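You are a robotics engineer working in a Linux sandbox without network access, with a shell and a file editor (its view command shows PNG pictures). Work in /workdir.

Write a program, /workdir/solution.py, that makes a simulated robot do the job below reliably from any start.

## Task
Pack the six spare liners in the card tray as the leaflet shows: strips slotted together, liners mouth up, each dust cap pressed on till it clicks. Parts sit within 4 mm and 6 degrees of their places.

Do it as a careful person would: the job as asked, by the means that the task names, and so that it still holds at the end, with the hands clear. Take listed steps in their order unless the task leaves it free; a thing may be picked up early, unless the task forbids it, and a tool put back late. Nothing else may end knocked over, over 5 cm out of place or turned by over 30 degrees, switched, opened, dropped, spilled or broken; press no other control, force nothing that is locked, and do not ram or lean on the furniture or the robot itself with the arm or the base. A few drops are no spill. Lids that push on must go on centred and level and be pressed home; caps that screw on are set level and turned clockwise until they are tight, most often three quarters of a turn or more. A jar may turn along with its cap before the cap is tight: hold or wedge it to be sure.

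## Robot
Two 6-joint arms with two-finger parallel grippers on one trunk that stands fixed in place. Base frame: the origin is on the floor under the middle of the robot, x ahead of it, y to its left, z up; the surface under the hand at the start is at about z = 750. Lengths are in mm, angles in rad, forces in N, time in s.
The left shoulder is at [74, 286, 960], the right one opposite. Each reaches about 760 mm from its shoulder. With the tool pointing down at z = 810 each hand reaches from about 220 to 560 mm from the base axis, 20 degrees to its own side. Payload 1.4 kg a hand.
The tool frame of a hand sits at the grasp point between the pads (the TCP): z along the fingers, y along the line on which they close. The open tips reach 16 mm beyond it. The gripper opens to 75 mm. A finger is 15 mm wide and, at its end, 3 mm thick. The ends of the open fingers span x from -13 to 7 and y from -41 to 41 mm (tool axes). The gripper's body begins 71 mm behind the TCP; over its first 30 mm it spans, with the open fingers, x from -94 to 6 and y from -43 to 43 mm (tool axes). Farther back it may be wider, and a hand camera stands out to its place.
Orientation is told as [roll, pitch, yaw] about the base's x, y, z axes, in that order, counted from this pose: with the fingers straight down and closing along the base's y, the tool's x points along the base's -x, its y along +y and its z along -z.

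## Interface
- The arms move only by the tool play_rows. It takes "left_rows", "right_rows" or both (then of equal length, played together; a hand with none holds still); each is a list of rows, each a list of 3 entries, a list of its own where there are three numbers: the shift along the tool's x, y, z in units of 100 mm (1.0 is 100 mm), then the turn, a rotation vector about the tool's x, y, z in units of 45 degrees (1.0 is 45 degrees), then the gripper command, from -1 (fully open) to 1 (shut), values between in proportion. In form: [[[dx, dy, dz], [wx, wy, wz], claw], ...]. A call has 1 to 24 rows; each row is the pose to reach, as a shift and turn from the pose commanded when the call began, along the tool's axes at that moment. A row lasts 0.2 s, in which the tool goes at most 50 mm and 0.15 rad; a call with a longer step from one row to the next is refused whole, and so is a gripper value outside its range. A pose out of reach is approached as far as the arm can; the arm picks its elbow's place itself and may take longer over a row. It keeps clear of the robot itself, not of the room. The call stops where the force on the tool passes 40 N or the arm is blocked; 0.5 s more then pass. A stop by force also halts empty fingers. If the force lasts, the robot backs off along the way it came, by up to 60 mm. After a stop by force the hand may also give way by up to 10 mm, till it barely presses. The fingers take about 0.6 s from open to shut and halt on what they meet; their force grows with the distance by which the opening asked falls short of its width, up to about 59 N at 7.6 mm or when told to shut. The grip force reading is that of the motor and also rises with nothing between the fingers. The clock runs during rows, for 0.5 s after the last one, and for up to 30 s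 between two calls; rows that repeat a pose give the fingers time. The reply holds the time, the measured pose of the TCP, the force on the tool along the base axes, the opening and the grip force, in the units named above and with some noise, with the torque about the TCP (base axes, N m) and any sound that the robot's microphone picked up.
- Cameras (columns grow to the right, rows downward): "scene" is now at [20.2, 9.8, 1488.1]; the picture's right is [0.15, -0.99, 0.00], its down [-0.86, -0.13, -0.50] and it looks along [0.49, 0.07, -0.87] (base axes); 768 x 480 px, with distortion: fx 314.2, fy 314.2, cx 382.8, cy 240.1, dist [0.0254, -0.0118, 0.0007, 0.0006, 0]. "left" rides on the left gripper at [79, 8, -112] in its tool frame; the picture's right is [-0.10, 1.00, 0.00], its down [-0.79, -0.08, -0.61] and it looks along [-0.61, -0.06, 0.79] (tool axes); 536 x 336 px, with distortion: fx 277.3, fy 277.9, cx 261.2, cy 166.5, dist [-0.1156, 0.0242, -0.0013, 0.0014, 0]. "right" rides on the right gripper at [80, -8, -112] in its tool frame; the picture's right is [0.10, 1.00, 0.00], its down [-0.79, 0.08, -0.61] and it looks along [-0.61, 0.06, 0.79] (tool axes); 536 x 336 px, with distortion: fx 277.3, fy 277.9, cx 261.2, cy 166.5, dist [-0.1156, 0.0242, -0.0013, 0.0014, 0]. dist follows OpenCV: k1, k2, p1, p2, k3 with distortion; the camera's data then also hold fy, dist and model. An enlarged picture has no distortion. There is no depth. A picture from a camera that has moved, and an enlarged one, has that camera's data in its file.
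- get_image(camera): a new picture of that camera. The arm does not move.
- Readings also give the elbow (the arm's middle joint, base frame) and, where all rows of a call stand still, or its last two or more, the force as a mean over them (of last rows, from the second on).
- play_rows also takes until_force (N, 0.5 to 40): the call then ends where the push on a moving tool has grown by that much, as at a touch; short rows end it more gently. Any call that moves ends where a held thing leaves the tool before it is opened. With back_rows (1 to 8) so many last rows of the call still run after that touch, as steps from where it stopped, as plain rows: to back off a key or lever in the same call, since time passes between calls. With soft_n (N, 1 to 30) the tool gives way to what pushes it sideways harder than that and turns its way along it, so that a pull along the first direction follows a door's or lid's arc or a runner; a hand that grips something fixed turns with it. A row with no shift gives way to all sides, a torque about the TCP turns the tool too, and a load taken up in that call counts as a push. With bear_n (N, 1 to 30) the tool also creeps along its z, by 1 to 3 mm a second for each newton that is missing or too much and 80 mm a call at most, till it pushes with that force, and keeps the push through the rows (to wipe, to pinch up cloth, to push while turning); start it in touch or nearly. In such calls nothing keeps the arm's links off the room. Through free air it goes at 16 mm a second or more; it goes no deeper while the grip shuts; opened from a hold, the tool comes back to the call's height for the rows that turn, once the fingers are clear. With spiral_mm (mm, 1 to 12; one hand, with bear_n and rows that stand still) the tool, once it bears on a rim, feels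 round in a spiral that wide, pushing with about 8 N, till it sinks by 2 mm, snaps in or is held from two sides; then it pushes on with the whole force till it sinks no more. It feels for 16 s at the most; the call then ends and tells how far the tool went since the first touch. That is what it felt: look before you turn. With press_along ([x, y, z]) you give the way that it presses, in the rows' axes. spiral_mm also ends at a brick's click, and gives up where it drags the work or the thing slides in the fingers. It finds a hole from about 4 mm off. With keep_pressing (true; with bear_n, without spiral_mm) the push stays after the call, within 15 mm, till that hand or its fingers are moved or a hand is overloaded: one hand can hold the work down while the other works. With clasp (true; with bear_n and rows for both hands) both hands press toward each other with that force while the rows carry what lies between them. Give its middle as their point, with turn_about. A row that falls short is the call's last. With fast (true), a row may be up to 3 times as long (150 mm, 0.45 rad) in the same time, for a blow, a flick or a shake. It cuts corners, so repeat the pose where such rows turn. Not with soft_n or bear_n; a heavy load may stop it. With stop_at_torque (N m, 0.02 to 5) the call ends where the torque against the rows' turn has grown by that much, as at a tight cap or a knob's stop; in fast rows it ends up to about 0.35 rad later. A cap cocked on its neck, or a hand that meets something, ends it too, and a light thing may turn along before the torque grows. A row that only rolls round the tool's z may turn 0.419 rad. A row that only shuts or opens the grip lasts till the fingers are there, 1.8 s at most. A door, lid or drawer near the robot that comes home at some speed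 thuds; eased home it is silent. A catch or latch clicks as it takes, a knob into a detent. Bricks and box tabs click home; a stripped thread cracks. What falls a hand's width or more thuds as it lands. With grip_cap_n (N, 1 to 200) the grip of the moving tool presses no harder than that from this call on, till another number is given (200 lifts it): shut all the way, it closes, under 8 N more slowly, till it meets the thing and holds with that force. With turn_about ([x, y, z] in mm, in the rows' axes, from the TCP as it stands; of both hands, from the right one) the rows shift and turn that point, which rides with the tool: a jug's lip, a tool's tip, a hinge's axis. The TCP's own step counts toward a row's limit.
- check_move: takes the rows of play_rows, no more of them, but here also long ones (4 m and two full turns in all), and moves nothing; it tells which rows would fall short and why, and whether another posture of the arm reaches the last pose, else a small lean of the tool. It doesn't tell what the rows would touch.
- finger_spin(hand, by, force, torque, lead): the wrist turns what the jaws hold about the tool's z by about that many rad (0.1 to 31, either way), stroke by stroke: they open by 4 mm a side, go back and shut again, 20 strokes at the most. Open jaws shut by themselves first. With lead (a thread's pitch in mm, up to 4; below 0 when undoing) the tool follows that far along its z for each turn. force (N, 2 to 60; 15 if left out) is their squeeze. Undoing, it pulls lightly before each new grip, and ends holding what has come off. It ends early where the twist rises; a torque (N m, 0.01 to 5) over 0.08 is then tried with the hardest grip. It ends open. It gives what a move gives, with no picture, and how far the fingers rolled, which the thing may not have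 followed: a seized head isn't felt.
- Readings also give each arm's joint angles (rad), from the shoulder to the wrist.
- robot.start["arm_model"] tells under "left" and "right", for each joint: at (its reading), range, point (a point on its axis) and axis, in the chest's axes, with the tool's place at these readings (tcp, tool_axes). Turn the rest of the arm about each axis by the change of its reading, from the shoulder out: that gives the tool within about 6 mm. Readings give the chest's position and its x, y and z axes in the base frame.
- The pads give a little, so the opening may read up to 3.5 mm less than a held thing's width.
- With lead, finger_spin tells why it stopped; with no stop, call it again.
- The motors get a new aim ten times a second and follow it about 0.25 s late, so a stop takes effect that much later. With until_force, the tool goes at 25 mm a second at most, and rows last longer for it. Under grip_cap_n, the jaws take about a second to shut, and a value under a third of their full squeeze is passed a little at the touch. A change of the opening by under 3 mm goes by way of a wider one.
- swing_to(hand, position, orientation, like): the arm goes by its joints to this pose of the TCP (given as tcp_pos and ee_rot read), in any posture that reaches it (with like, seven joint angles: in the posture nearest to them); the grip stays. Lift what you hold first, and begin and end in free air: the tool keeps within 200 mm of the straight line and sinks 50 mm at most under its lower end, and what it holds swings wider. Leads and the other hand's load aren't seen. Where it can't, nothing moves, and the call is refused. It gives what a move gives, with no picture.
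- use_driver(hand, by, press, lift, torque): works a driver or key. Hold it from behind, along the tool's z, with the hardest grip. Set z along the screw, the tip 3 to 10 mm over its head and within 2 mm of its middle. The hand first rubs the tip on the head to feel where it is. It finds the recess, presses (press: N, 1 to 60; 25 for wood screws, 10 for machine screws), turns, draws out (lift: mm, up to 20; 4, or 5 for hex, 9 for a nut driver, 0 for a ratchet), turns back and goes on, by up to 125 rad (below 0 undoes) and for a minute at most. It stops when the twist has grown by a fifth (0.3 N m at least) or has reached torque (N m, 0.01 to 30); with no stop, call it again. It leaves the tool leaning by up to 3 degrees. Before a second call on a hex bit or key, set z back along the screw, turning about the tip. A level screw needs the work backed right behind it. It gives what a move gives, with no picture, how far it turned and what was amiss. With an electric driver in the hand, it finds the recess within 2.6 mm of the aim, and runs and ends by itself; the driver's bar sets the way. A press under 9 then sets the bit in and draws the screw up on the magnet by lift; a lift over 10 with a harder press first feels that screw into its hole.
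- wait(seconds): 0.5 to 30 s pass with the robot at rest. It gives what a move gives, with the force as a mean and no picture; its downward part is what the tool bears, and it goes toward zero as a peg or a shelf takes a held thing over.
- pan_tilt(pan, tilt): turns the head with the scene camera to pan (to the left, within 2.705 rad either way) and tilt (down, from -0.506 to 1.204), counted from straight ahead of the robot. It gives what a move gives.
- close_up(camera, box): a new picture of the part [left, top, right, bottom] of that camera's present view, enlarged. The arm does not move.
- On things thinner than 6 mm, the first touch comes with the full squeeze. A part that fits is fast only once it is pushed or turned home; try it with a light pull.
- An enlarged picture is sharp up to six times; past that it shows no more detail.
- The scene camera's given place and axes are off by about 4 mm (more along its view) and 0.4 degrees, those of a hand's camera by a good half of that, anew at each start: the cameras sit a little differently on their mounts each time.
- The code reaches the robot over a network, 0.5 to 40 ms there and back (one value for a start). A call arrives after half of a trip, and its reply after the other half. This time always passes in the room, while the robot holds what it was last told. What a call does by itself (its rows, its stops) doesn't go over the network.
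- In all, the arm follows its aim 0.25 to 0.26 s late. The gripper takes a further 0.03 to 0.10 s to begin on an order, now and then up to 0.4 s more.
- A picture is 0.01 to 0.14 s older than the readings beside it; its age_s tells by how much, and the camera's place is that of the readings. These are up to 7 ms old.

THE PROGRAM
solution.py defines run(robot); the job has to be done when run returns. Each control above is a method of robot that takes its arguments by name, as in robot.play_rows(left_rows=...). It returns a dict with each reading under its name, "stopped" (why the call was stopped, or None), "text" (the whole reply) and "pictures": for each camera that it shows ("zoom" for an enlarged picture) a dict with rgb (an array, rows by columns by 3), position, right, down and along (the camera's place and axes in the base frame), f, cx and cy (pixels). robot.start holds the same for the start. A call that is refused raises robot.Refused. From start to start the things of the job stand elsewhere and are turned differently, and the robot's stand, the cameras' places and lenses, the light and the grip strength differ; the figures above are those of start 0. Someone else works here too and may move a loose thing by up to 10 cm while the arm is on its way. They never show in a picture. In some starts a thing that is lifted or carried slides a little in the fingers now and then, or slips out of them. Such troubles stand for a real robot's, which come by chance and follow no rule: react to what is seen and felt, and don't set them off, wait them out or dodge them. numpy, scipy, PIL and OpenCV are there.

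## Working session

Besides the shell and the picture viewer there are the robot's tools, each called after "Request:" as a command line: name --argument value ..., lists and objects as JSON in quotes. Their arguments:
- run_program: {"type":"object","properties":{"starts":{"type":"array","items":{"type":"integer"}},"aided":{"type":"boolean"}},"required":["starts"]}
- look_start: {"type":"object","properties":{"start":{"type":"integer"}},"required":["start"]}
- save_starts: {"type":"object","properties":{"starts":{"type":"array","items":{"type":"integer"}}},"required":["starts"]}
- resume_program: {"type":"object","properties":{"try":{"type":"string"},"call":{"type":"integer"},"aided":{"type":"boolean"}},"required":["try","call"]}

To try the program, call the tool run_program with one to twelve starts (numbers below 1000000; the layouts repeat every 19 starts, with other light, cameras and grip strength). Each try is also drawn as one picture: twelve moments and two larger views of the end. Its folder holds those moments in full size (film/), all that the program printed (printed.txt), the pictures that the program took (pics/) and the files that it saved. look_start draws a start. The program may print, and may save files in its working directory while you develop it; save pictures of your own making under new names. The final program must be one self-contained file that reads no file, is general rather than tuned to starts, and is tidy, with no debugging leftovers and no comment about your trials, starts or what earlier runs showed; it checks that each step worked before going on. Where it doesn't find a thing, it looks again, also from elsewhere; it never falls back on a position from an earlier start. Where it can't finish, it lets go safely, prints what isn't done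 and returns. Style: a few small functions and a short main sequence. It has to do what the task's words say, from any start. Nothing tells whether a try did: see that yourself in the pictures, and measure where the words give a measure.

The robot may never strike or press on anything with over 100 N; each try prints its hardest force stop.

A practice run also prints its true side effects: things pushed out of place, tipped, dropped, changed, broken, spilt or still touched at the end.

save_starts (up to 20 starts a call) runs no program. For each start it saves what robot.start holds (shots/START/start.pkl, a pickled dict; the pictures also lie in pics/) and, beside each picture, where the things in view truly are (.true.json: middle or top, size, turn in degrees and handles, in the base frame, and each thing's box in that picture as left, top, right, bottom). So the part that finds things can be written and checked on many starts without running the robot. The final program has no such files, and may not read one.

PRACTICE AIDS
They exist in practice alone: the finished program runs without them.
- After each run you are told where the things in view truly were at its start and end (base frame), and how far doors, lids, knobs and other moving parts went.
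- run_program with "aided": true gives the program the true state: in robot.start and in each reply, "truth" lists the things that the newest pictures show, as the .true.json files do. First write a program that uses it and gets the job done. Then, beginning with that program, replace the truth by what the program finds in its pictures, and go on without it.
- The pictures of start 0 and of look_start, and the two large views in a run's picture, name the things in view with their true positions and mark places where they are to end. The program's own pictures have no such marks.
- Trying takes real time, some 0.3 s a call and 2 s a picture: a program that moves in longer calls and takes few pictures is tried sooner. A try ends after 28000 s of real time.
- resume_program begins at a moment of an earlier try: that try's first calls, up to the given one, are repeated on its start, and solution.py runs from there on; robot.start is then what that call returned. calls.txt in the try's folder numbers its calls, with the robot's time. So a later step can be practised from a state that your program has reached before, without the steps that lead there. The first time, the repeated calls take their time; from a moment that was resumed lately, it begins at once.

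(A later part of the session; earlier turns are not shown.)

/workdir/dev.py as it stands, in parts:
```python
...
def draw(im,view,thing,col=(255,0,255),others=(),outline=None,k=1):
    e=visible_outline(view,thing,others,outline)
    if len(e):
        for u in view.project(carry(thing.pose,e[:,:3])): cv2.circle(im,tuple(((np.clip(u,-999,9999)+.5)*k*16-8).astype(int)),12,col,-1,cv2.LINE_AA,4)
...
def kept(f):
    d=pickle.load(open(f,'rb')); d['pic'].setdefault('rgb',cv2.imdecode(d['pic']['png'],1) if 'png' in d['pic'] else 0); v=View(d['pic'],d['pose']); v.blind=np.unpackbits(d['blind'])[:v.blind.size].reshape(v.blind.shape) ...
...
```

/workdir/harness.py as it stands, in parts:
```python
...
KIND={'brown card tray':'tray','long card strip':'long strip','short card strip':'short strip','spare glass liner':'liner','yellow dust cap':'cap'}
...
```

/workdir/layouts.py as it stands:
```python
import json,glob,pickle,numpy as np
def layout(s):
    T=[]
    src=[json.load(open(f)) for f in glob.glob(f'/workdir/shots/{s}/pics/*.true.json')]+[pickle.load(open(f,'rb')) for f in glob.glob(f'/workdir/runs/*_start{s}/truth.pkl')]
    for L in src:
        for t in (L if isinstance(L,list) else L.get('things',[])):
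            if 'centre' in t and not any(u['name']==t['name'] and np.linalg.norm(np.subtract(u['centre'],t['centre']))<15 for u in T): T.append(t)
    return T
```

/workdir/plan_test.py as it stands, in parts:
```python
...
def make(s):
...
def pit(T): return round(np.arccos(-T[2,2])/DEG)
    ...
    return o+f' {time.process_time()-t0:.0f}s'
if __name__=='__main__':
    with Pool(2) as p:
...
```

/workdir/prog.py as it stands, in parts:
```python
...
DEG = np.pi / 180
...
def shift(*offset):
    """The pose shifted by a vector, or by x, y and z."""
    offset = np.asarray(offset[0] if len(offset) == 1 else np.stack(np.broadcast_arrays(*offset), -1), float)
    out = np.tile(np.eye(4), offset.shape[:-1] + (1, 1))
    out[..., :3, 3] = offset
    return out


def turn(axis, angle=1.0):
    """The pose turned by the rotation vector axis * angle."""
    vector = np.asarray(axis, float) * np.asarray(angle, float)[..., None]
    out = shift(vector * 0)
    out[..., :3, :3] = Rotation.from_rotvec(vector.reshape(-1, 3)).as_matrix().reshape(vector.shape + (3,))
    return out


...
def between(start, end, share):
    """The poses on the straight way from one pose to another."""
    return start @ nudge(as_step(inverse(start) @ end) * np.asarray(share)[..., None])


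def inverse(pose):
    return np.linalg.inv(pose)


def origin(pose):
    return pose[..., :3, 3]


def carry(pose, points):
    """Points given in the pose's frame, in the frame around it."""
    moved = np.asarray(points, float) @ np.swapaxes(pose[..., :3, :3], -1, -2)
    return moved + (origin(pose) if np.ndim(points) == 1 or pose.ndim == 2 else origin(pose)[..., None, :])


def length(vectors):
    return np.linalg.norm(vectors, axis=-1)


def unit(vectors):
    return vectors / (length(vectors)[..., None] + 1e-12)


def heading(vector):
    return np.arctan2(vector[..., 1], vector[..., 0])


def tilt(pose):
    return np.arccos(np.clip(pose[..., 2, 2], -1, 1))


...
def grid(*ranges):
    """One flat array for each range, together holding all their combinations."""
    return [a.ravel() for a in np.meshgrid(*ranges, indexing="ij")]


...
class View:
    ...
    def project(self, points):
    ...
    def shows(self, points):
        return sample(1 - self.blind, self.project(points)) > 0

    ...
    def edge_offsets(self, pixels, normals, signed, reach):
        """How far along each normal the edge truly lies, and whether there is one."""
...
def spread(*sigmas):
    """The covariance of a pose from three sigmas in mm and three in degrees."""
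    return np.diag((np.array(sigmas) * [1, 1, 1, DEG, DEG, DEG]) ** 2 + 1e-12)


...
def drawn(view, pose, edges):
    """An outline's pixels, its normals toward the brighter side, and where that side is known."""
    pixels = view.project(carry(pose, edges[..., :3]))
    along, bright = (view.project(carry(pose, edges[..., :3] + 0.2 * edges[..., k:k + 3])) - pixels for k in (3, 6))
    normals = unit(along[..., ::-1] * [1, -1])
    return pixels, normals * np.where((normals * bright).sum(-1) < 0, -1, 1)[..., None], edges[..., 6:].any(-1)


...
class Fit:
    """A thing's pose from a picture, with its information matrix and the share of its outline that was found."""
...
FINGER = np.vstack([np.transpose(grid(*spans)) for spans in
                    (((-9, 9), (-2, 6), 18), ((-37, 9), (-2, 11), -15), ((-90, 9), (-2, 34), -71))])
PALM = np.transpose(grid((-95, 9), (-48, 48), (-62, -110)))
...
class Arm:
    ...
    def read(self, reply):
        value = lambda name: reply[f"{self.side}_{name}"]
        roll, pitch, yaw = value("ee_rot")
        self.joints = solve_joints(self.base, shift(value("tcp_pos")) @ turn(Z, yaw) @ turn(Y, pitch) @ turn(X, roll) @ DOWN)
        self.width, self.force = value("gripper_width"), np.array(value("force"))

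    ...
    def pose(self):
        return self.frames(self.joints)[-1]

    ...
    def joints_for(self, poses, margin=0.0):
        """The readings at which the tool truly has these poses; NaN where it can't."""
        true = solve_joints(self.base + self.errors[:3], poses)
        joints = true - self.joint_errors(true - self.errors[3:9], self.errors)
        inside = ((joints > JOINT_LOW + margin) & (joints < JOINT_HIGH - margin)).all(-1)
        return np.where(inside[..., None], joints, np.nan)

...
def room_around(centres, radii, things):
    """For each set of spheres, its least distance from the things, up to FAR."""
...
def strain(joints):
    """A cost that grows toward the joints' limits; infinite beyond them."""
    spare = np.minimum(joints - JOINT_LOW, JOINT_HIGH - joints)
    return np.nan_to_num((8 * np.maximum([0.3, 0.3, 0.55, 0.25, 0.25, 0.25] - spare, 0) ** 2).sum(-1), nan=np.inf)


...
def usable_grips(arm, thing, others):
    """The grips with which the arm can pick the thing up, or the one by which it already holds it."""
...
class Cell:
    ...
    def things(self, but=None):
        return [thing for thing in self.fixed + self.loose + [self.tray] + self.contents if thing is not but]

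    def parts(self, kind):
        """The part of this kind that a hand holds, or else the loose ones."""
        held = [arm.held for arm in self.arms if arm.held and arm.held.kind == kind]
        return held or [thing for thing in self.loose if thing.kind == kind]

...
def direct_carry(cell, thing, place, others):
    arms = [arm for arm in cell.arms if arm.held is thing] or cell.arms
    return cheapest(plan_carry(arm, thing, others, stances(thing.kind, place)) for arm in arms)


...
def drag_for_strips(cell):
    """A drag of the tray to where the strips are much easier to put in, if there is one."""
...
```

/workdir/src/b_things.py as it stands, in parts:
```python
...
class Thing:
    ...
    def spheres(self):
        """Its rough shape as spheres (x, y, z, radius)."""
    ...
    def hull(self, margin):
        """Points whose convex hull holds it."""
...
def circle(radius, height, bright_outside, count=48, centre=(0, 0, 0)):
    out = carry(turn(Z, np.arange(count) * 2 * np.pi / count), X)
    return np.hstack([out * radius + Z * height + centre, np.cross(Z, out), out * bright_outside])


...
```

View /workdir/v/a.png

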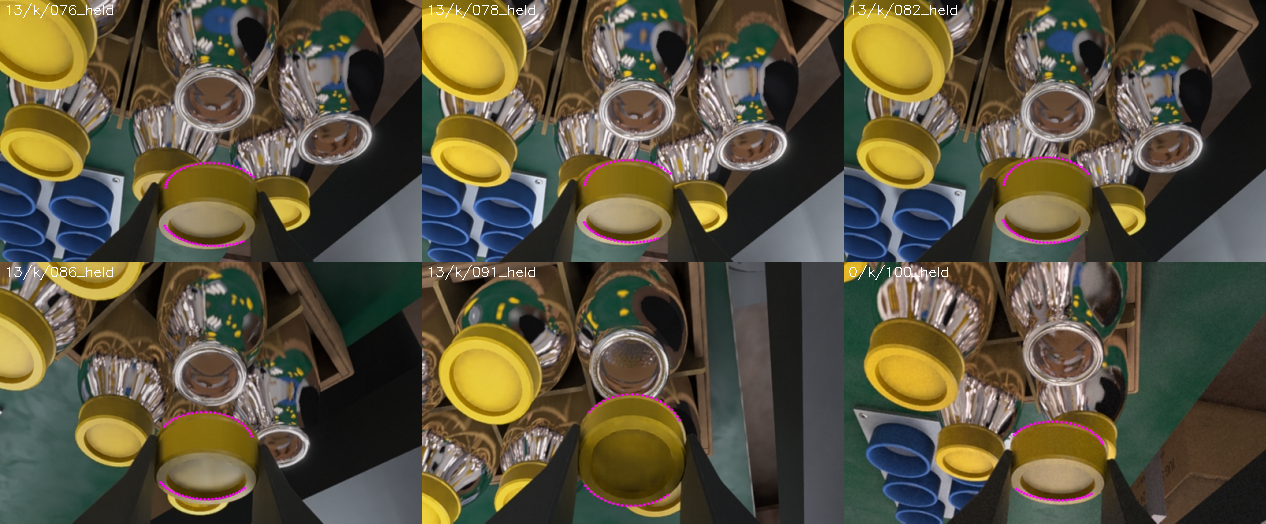

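```bash
cd /workdir && cat > t.py <<'E'
from dev import *
import harness
from harness import KIND
def err(d,kind,pose,mid):
    T=[t for t in d['truth'] if KIND.get(t['name'])==kind]; p=carry(pose,mid*Z); t=min(T,key=lambda t:length(t['centre']-p)); return p-t['centre'],t['tilt']
def mk(R0,R1,h1,R2,back=-3):
    def ol(eye):
        foot, top = circle(R0, 0, 0, 72), circle(R1, h1, 0, 72)
        return np.vstack([foot[foot[:, :2] @ eye[:2] > R0 ** 2], top[top[:, :2] @ unit(eye[:2]) < back],circle(R2,15,0,40)])
    return ol
D=[]
for f in sorted(glob.glob('runs/030*/k/*held.pkl')):
    v,d=kept(f)
    if d['things'][0].kind!='cap': continue
    g=f[:-12]+'%03d_lip.pkl'%(int(f[-12:-9])+1); _,dl=kept(g); le=err(dl,'liner',dl['things'][0].pose,62.5)[0]
    v.blind[:]=0; finger=FINGER+Y*23
    for corners in (finger, finger * [1, -1, 1], PALM): cv2.fillConvexPoly(v.blind, cv2.convexHull(v.project(carry(v.tool, corners)).astype(np.int32)), 1)
    held=inverse(v.tool)@d['prior']
    if 'start13' in f and 76<int(f[-12:-9])<90: held=D[-1][4]
    D.append((f,v,d,le,held))
def test(l,show=False):
    R=[];ims=[]
    for f,v,d,le,held in D:
        th=Thing('cap',v.tool@held); y=inverse(held)[:3,1]; cov=spread(3,3,3,.3,.3,0); cov[3:,3:]+=np.outer(y,y)*(4*DEG)**2; cov[:3,:3]-=np.outer(y,y)*8
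        fit=Fit(v,th,cov,outline=l); e,t=err(d,'cap',fit.pose,7.5); u=unit(v.tool[:3,0]*[1,1,0]); e=e-le
        R.append([fit.support,e@u,e@np.cross(Z,u),e[2],tilt(fit.pose)/DEG-t])
        if show:
            print(f[14:-9],np.round(R[-1],2).tolist(),t)
            im=cv2.resize(v.rgb[...,::-1],None,fx=2,fy=2); draw(im,v,Thing('cap',fit.pose),outline=l,k=2); c=(v.project(carry(fit.pose,8*Z))*2).astype(int); ims.append(cv2.getRectSubPix(im,(420,400),tuple(map(float,c))))
    if show: cv2.imwrite('v/a.png',np.vstack([np.hstack([ims[i] for i in r]) for r in ((0,4,11),(15,17,27))]))
    R=np.array(R); return R.mean(0).round(2).tolist(),R.std(0).round(2).tolist()
for p in ((19.8,19.3,14.3,14.7),(20,19.5,14.3,14.8),(20,19.6,14.2,15,3),(20,20,14,15,3),(20.2,20,14,15,3)): print(p,test(mk(*p)))
test(mk(20,20,14,15,3),True)
E
python3 t.py | ./lg 140
```

```text
(19.8, 19.3, 14.3, 14.7) ([0.87, 2.08, 0.26, 0.66, 0.01], [0.06, 1.52, 0.55, 0.79, 1.04])
(20, 19.5, 14.3, 14.8) ([0.86, 1.55, 0.21, 0.14, 0.02], [0.06, 1.33, 0.54, 0.73, 0.97])
(20, 19.6, 14.2, 15, 3) ([0.82, 0.56, 0.15, -0.51, 0.38], [0.06, 2.04, 0.55, 1.02, 1.14])
(20, 20, 14, 15, 3) ([0.8, 0.23, 0.14, -0.87, 0.61], [0.06, 2.11, 0.55, 1.5, 1.32])
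(20.2, 20, 14, 15, 3) ([0.81, 0.32, 0.15, -0.81, 0.24], [0.07, 1.5, 0.55, 0.82, 1.16])
0/k/088 [0.85, 2.14, 0.92, 0.08, 0.03] 1
0/k/091 [0.84, 2.31, -0.72, 0.39, 0.1] 1
0/k/094 [0.86, 1.36, -0.43, -0.42, 0.76] 1
0/k/097 [0.8, -3.79, -0.74, -2.49, 0.02] 1
0/k/100 [0.75, -1.67, 0.66, -1.63, -0.44] 1
0/k/103 [0.76, 3.31, 0.28, 0.95, 0.85] 0
13/k/062 [0.87, 1.33, 1.19, -0.03, 2.18] 0
13/k/064 [0.87, 1.68, -0.12, 0.11, -1.62] 2
13/k/067 [0.83, 1.24, 0.8, 0.7, 1.21] 1
13/k/070 [0.86, 1.34, -0.06, 0.5, 0.49] 1
13/k/073 [0.79, 2.39, -0.26, 1.13, 2.12] 0
13/k/076 [0.76, -0, 1.03, -0.73, -0.49] 2
13/k/078 [0.72, -0.4, 0.78, -1.51, 1.17] 2
13/k/080 [0.66, -1.68, 0.21, -2.2, 2.28] 2
13/k/082 [0.67, 1.24, 0.21, -2.63, -1.21] 3
13/k/086 [0.74, 0.78, -0.22, -1.62, -2.88] 7
13/k/088 [0.75, 3.42, 0.08, -0.38, 0.39] 2
13/k/091 [0.8, 1.08, 0.82, 1.06, 1.82] 0
16/k/077 [0.78, -1.57, 0.24, -3.18, 0.51] 0
16/k/080 [0.86, -4.41, 0.07, -5.85, 2.22] 0
16/k/083 [0.85, 1.43, -0.58, 0.5, 0.78] 1
16/k/086 [0.83, 0.68, -0.71, -0.77, 2.74] 0
16/k/089 [0.75, -0.75, 0.1, -1.3, 2.57] 1
3/k/062 [0.88, -2.92, 0.51, -1.27, 0.89] 0
3/k/065 [0.83, 0.57, 0.05, -0.26, 1.37] 1
3/k/068 [0.8, 0.39, -0.03, -0.9, -0.69] 2
3/k/071 [0.84, 1.46, 0.47, -0.66, 0.49] 0
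3/k/074 [0.81, -4.36, -0.71, -1.8, -0.7] 1
```

View /workdir/v/a.png

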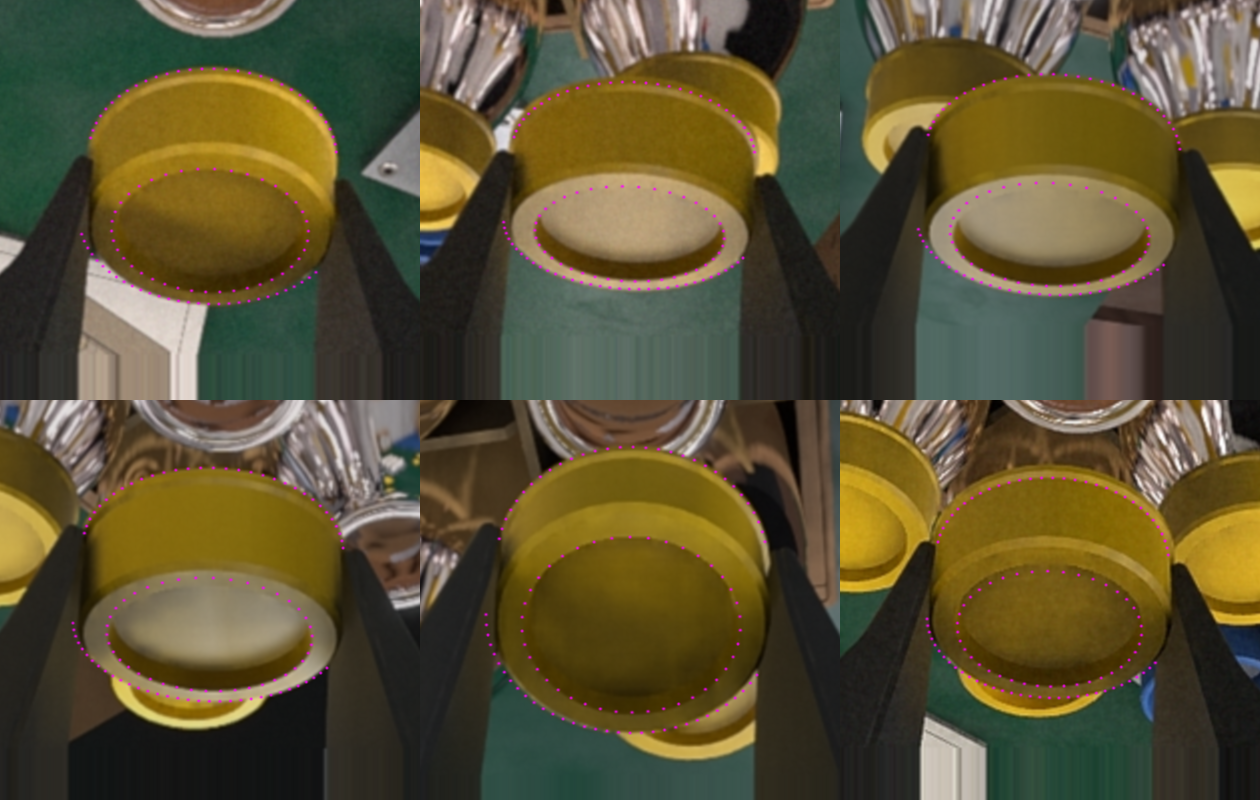

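```bash
cd /workdir && python3 - <<'E'
s=open('t.py').read(); s=s[:s.index('for p in ((19.8')]
s=s.replace("        if show:\n            print(f[14:-9],np.round(R[-1],2).tolist(),t)\n","        FITS[f]=fit.pose\n        if show:\n").replace("D=[]","D=[];FITS={}")
s+='''
C=[[19.4,0,.25,2],[19.8,1.5,0.1,2],[19.2,14,-2,2],[18.3,15,0,2],[14.5,15,-2,2],[14.3,10,-2,-.3]]
def part(c,eye):
    e=circle(c[0],c[1],0,48); k=e[:,:2]@unit(eye[:2])/c[0]; return e[(k>c[2])&(k<c[3])]
def ol(eye): return np.vstack([part(c,eye) for c in C])
for it in range(5):
    print(np.round(C,2)[:,:2].tolist(),test(ol,it==4))
    for j,c in enumerate(C):
        A=[];B=[]
        for f,v,*_ in D:
            P=FITS[f]; e=part(c,carry(inverse(P),v.eye)); e=e[v.shows(carry(P,e[:,:3]))]; px,n,sg=drawn(v,P,e); o,ok=v.edge_offsets(px,n,sg,2.5 if j<5 else 5)
            a=np.c_[((v.project(carry(P,e[:,:3]+unit(e[:,:3]*[1,1,0])))-px)*n).sum(1),((v.project(carry(P,e[:,:3]+Z))-px)*n).sum(1)]; A.append(a[ok]);B.append(o[ok])
        A=np.vstack(A);B=np.hstack(B); x=np.zeros(2)
        for _ in range(5): w=1/(1+((B-A@x)/.6)**2); x=np.linalg.solve(A.T@(A*w[:,None])+np.diag([1e9 if j==1 else 10,1e9 if j in(0,3,4) else 10]),A.T@(w*B))
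        c[0]+=1.3*x[0]; c[1]+=1.3*x[1]
        if it==4: print(j,len(B),(np.abs(B)<1).mean().round(2))
'''
open('t.py','w').write(s)
E
python3 t.py | ./lg 220
```

```text
[[19.4, 0], [19.8, 1.5], [19.2, 14], [18.3, 15], [14.5, 15], [14.3, 10]] ([0.75, 1.03, 0.13, 0.06, 0.73], [0.04, 2.56, 0.55, 1.86, 1.17])
[[19.4, -0], [19.8, 1.65], [19.22, 14.01], [18.21, 15], [14.76, 15], [14.92, 10.32]] ([0.85, -0.4, 0.06, -0.99, 0.47], [0.04, 0.73, 0.53, 0.8, 1.02])
[[19.17, -0], [19.8, 1.76], [19.24, 13.93], [18.28, 15], [14.79, 15], [14.59, 10.99]] ([0.89, -0.19, 0.07, -0.88, 0.22], [0.03, 0.78, 0.53, 0.78, 0.85])
[[19.03, -0], [19.8, 1.82], [19.31, 13.99], [18.29, 15], [14.81, 15], [14.58, 11.04]] ([0.9, -0.12, 0.06, -0.88, 0.09], [0.03, 0.79, 0.53, 0.77, 0.78])
[[18.95, -0], [19.8, 1.86], [19.33, 14.02], [18.3, 15], [14.83, 15], [14.56, 11.13]] ([0.9, -0.09, 0.07, -0.89, 0.01], [0.03, 0.79, 0.53, 0.77, 0.73])
0 507 0.59
1 571 0.93
2 1152 0.92
3 579 0.99
4 1296 0.94
5 550 0.93
```

```bash
cd /workdir && cat > maps.py <<'E'
from plan_test import *
def draw_cell(cell,label,k=.42,extra=()):
    im=np.full((int(700*k),int(1300*k),3),255,np.uint8); P=lambda p:(np.stack([700-p[...,1],850-p[...,0]],-1)*k).astype(np.int32)
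    col={'liner':(90,90,90),'cap':(0,190,230),'tray':(60,110,170),'rack':(220,140,60),'holder':(200,200,200),'leaflet':(190,230,190)}
    for t in cell.things():
        if t.kind not in('trunk','clutter'): cv2.fillConvexPoly(im,cv2.convexHull(P(t.hull(0))),col.get(t.kind,(0,0,160)))
    for c,r in extra:
        for p,q in zip(c,r): cv2.circle(im,tuple(P(p).tolist()),int(q*k),(255,0,255))
    cv2.putText(im,label,(4,16),0,.55,(0,0,0),1); cv2.rectangle(im,(0,0),im.shape[1::-1],(0,0,0)); return im
if __name__=='__main__':
    I=[draw_cell(make(s),str(s),.3) for s in list(range(19))+[0]]
    cv2.imwrite('v/a.png',np.vstack([np.hstack(I[i:i+4]) for i in range(0,20,4)]))
E
python3 maps.py
```

```text
(no output)
```

View /workdir/v/a.png

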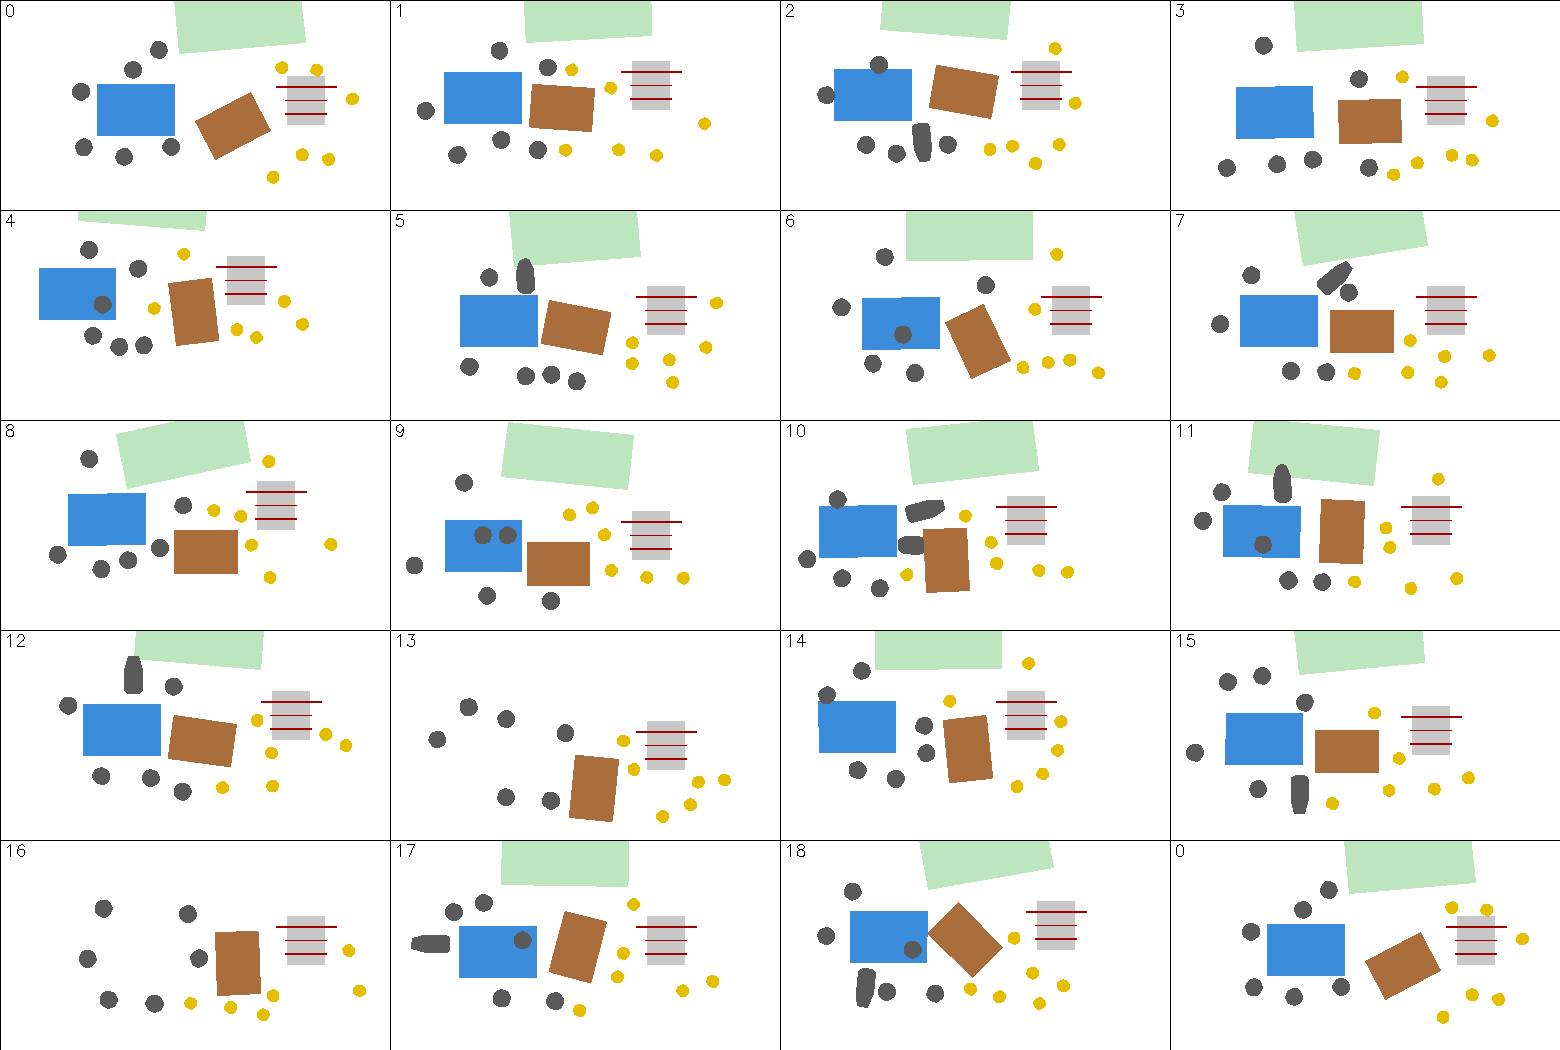

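```bash
cd /workdir && cat > t.py <<'E'
from plan_test import *
def pc(cell,t): return min(usable_grips(a,t,cell.things(but=t)).cost.min(initial=np.inf) for a in cell.arms)
def two(s):
    cell=make(s); caps=[t for t in cell.loose if t.kind=='cap']; R=[]
    for kinds in (('long strip','short strip'),('liner',)):
        cell.loose=[t for t in cell.loose if t.kind not in kinds]; cell.packed+=[Thing(k,p) for k in kinds for p in SEATS[k]]; R.append([pc(cell,t) for t in caps])
    return s,[(origin(c.pose)[:2].astype(int).tolist(),np.round(r,1).tolist()) for c,r in zip(caps,np.array(R).T) if max(r)>.6]
if __name__=='__main__':
    with Pool(2) as p:
        for r in p.imap(two,range(19)):
            if r[1]: print(*r)
    cell=make(18); d=drag_for_strips(cell); cell.tray.pose=d.place; cell.loose=[t for t in cell.loose if t.kind!='long strip']; cell.packed=[Thing('long strip',SEATS['long strip'][0])]
    for seat in SEATS['short strip']:
      for t in cell.parts('short strip'):
        for name,o in (('all',cell.things(but=t)),('nolong',[x for x in cell.things(but=t) if x.kind!='long strip']),('none',[])):
            p=direct_carry(cell,t,cell.tray.pose@seat,o); print(origin(cell.tray.pose@seat).round(),t.pose[0,3],name,round(p.cost,1),p.arm and (p.arm.side,pit(p.holding)))
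E
python3 t.py
```

```text
1 [([617, 94], [inf, inf])]
2 [([688, -217], [0.7, 0.7])]
4 [([703, 87], [2.8, inf])]
6 [([702, -223], [1.4, 1.4])]
8 [([712, -196], [3.6, 3.6])]
14 [([613, 134], [2.0, 0.5]), ([739, -128], [inf, inf])]
15 [([573, 19], [1.6, 4.7])]
16 [([291, -69], [0.0, 2.7])]
[452.  10. 753.] 520.0 all 1.0 ('right', 30)
[452.  10. 753.] 520.0 nolong 1.0 ('right', 30)
[452.  10. 753.] 520.0 none 1.0 ('right', 30)
[452.  10. 753.] 565.0 all 1.7 ('right', 40)
[452.  10. 753.] 565.0 nolong 1.7 ('right', 40)
[452.  10. 753.] 565.0 none 1.7 ('right', 40)
[490.  64. 753.] 520.0 all inf None
[490.  64. 753.] 520.0 nolong inf None
[490.  64. 753.] 520.0 none 5.0 ('left', 55)
[490.  64. 753.] 565.0 all inf None
[490.  64. 753.] 565.0 nolong inf None
[490.  64. 753.] 565.0 none 8.4 ('left', 55)
```

```bash
cd /workdir && cat > t.py <<'E'
from plan_test import *
def two(s):
    cell=make(s); o=f'{s} tray {origin(cell.tray.pose)[:2]} {heading(cell.tray.pose[:3,0])/DEG:.0f}\n'
    x, y, yaw = grid(np.arange(-120, 31, 15), np.arange(-135, 61, 15), np.arange(-60, 61, 10) * DEG)
    goals = shift(x, y, 0) @ cell.tray.pose @ turn(Z, yaw)
    effort = np.hypot(x, y) / 200 + np.abs(yaw) / 2
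    cost = effort + 0.7 * (effort > 0)
    arm = cell.arms[1]
    for strip in (thing for thing in cell.loose if thing.kind in STRIP_LENGTH):
        grips = usable_grips(arm, strip, cell.things(but=strip))
        holds, first = np.unique(grips.holding[:60].round(6), axis=0, return_index=True)
        for seat in SEATS[strip.kind]:
            tools = (goals @ seat)[:, None, None] @ BOTH_WAYS[:, None] @ holds
            joints = arm.joints_for(np.array([tools, shift(0, 0, HANDLING[strip.kind].drop) @ tools]), 0.06)
            cost += (2 * strain(joints).max(0) + grips.cost[first]).min((1, 2), initial=50) / len(SEATS[strip.kind])
    rim, others = Thing("tray", np.eye(4)).spheres(), cell.fixed + cell.loose
    o+=f'  stay {cost[effort==0][0]:.1f}\n'; n=0
    for k,i in enumerate(np.argsort(cost)):
        way = carry(between(cell.tray.pose, goals[i], np.linspace(0, 1, 9)), rim[:, :3])
        rooms = np.array([room_around(way, rim[:, 3], [other]) for other in others]); ok=(rooms >= np.minimum(rooms[:, :1] - 0.5, 12)).all(1)
        if k<1 or ok.all(): o+=f'  {x[i]} {y[i]} {yaw[i]/DEG:.0f} {cost[i]:.1f} {[others[j].kind for j in np.flatnonzero(~ok)]}\n'; n+=ok.all()
        if n>1: break
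    return o
if __name__=='__main__':
    with Pool(2) as p:
        for r in p.imap(two,(18,12,4,9,10,15,14,8)): print(r,end='')
E
python3 t.py
```

```text
18 tray [516.  82.] -135
  stay 103.0
  -105 -120 0 6.5 ['cap', 'cap']
  -60 -15 50 7.0 []
  -30 -45 -60 7.1 []
12 tray [479.  26.] 82
  stay 5.8
  0 0 0 5.8 []
  -30 -30 0 6.0 []
4 tray [511.  54.] 7
  stay 58.5
  -30 -15 -10 12.0 []
  -45 -15 -10 12.0 []
9 tray [371. 138.] 90
  stay 2.3
  0 0 0 2.3 []
  0 -30 0 2.6 []
10 tray [383. 145.] -178
  stay 2.3
  0 0 0 2.3 []
  -15 -15 0 2.9 []
15 tray [445. 110.] -90
  stay 2.8
  0 0 0 2.8 []
  -30 -15 10 3.0 []
14 tray [453.  74.] -174
  stay 5.5
  0 0 0 5.5 []
  -15 -15 -10 6.0 []
8 tray [410.  13.] 90
  stay 4.9
  0 0 0 4.9 []
  0 -15 0 5.7 []
```

```bash
cd /workdir && for s in 16 0 13; do awk '/^PLAN.*liner/{p=1} /^PLAN.*cap/{exit} p' runs/030_start$s/log.txt | grep -E 'PLAN|headtray|^down|gripped|_see' | sed -e 's/PLAN #[0-9]* t[0-9]*/\nP/' -e 's/\[[0-9]*_headtray\]/T/' -e 's/\[[0-9]*_see\] \[[^]]*\]/S/' -e 's/tilt [0-9/]*//' -e 's/\(down [-0-9]* \[[^]]*\]\).*/\1/' -e 's/-> \[[^]]*\]//' | ./lg 200 | tr '\n' ' ' | sed 's/ P /\n/g' | tr -s ' ' | head -5; echo; done
```

```text
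left liner 0.27 [632 348 750] tilt0 pitch [45 45] S 0.72 43 err[8 -6.3 0.3] gripped 55.70 [-1.6 -0.1 0.4] T [0.6 -2.4 0 -0.1 -0.1 -0.3] 0.90 198 err[7.4 -6.6 0] down 42 [-3.4 2.6 38.3] down 8 [-4.7 3.9 4.4] down -5 [-1.2 1.9 2.1] 
left liner 0.45 [613 66 750] tilt0 pitch [35 35] S 0.79 54 err[8.9 -8 -0.2] gripped 55.90 [-1 0.2 -0.5] T [-14.8 12.4 0.2 -0.1 -0.1 0.2] 0.80 238 err[6.8 -5.9 0.2] down 42 [0.2 0 49.4] down 8 [-1 -0.2 11.7] down -5 [0.7 -0.4 2] 
right liner 0.20 [464 30 750] tilt0 pitch [30 30] S 0.80 94 err[9.3 -2.8 2.5] gripped 55.90 [-0.2 -0.5 0] T [0.2 0 0.1 0 -0.1 0] 0.94 139 err[6.9 -5.9 0.1] down 42 [-0.3 -0.9 42.1] down 8 [-1.5 0.2 7.1] down -5 [-0.7 -0.9 1.9] 
left liner 0.20 [464 403 750] tilt0 pitch [30 30] S 0.79 96 err[8.7 -3.5 1.9] gripped 55.20 [-0.8 0.8 1.2] T [0.2 0.1 0.2 -0.1 -0.2 0] 0.98 218 err[7.1 -5.8 0.2] 


left liner 1.10 [685 174 750] tilt0 pitch [55 55] S 0.74 42 err[-0.8 5.3 0] gripped 56.10 [0.4 -0.9 0.3] T [-0.1 -1.3 0.1 -0.1 0 0] 1.00 210 err[0.6 1.8 0.1] down 42 [-1 0.2 42.6] down 8 [-1.3 0.9 9.8] down -5 [1.6 -2.8 2.9] 
right liner 0.19 [362 132 750] tilt0 pitch [30 30] S 0.84 102 err[-0.8 4 2.6] gripped 56.10 [-2.4 -1.3 0.3] T [2.7 2.8 0 -0.1 0 -1.1] 0.89 195 err[1.1 1.3 0] down 42 [-0.6 0.4 42] down 8 [-0.6 -0.6 8.2] down -5 [-0.9 -1.2 1.7] 
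left liner 0.20 [620 261 750] tilt0 pitch [30 30] S 0.81 94 err[-1.7 4.4 0.3] gripped 55.80 [-3 0 -0.3] T [0 -0.2 0.1 -0.2 0 0] 0.99 182 err[1.2 1.3 0.1] down 42 [-0.6 -0.4 45.9] down 8 [1 0 16.7] down -5 [0.2 -1.1 3.1] 
left liner 2.03 [545 435 750] tilt0 pitch [40 40] S 0.90 54 err[-3.1 3.6 1.4] gripped 55.80 [-1.8 0.4 0] T [0 0 0.1 -0.2 0 0] 1.00 122 err[1.2 1.3 0.1] down 42 [-0.2 0.1 40.4] down 8 [0.2 0.9 6.7] down -5 [1.7 -1 3.4] 


left liner 0.19 [594 442 750] tilt0 pitch [35 35] S 0.83 95 err[0.9 5.8 1.1] gripped 55.50 [0.4 -0.6 1.4] T [-0.8 2 0 0 0 0.1] 0.90 189 err[0.3 2.9 0] down 42 [-0.9 0.3 42.1] down 8 [-0.6 0.5 7.2] down -5 [1.6 -2.2 3.1] 
left liner 0.30 [555 316 750] tilt0 pitch [20 20] S 0.79 96 err[2.3 10.3 0.6] gripped 55.80 [0.2 -0.2 1.8] T [-0.2 0.1 0 0 0.1 0] 0.90 193 err[0.4 2.8 0] down 42 [0.8 0.9 46.1] down 8 [0.7 0.3 11.5] down -5 [0.9 0.1 2.2] 
left liner 0.21 [506 117 750] tilt0 pitch [30 30] S 0.62 76 err[5.9 4.2 -0.4] gripped 56.00 [0.2 0.1 0.2] T [0 0.3 0 0 0.1 -0.1] 0.87 125 err[0.4 3.6 0] down 42 [2.5 -3.2 49.8] down 8 [2.9 -3.9 14.3] down -5 [2.6 -3.9 3.7] 
left liner 0.31 [487 547 750] tilt0 pitch [20 20] S 0.82 100 err[-0.6 11.3 1.7] gripped 55.50 [0.3 -0.1 1.2] T [0.6 -1.7 0 0 0.2 -0.4] 0.88 124 err[-0.1 3.4 0] down 42 [-1.2 -0.7 42.2] down 8 [-0.1 -0.8 8.4] down -5 [-0.4 -1 3.9] 
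```

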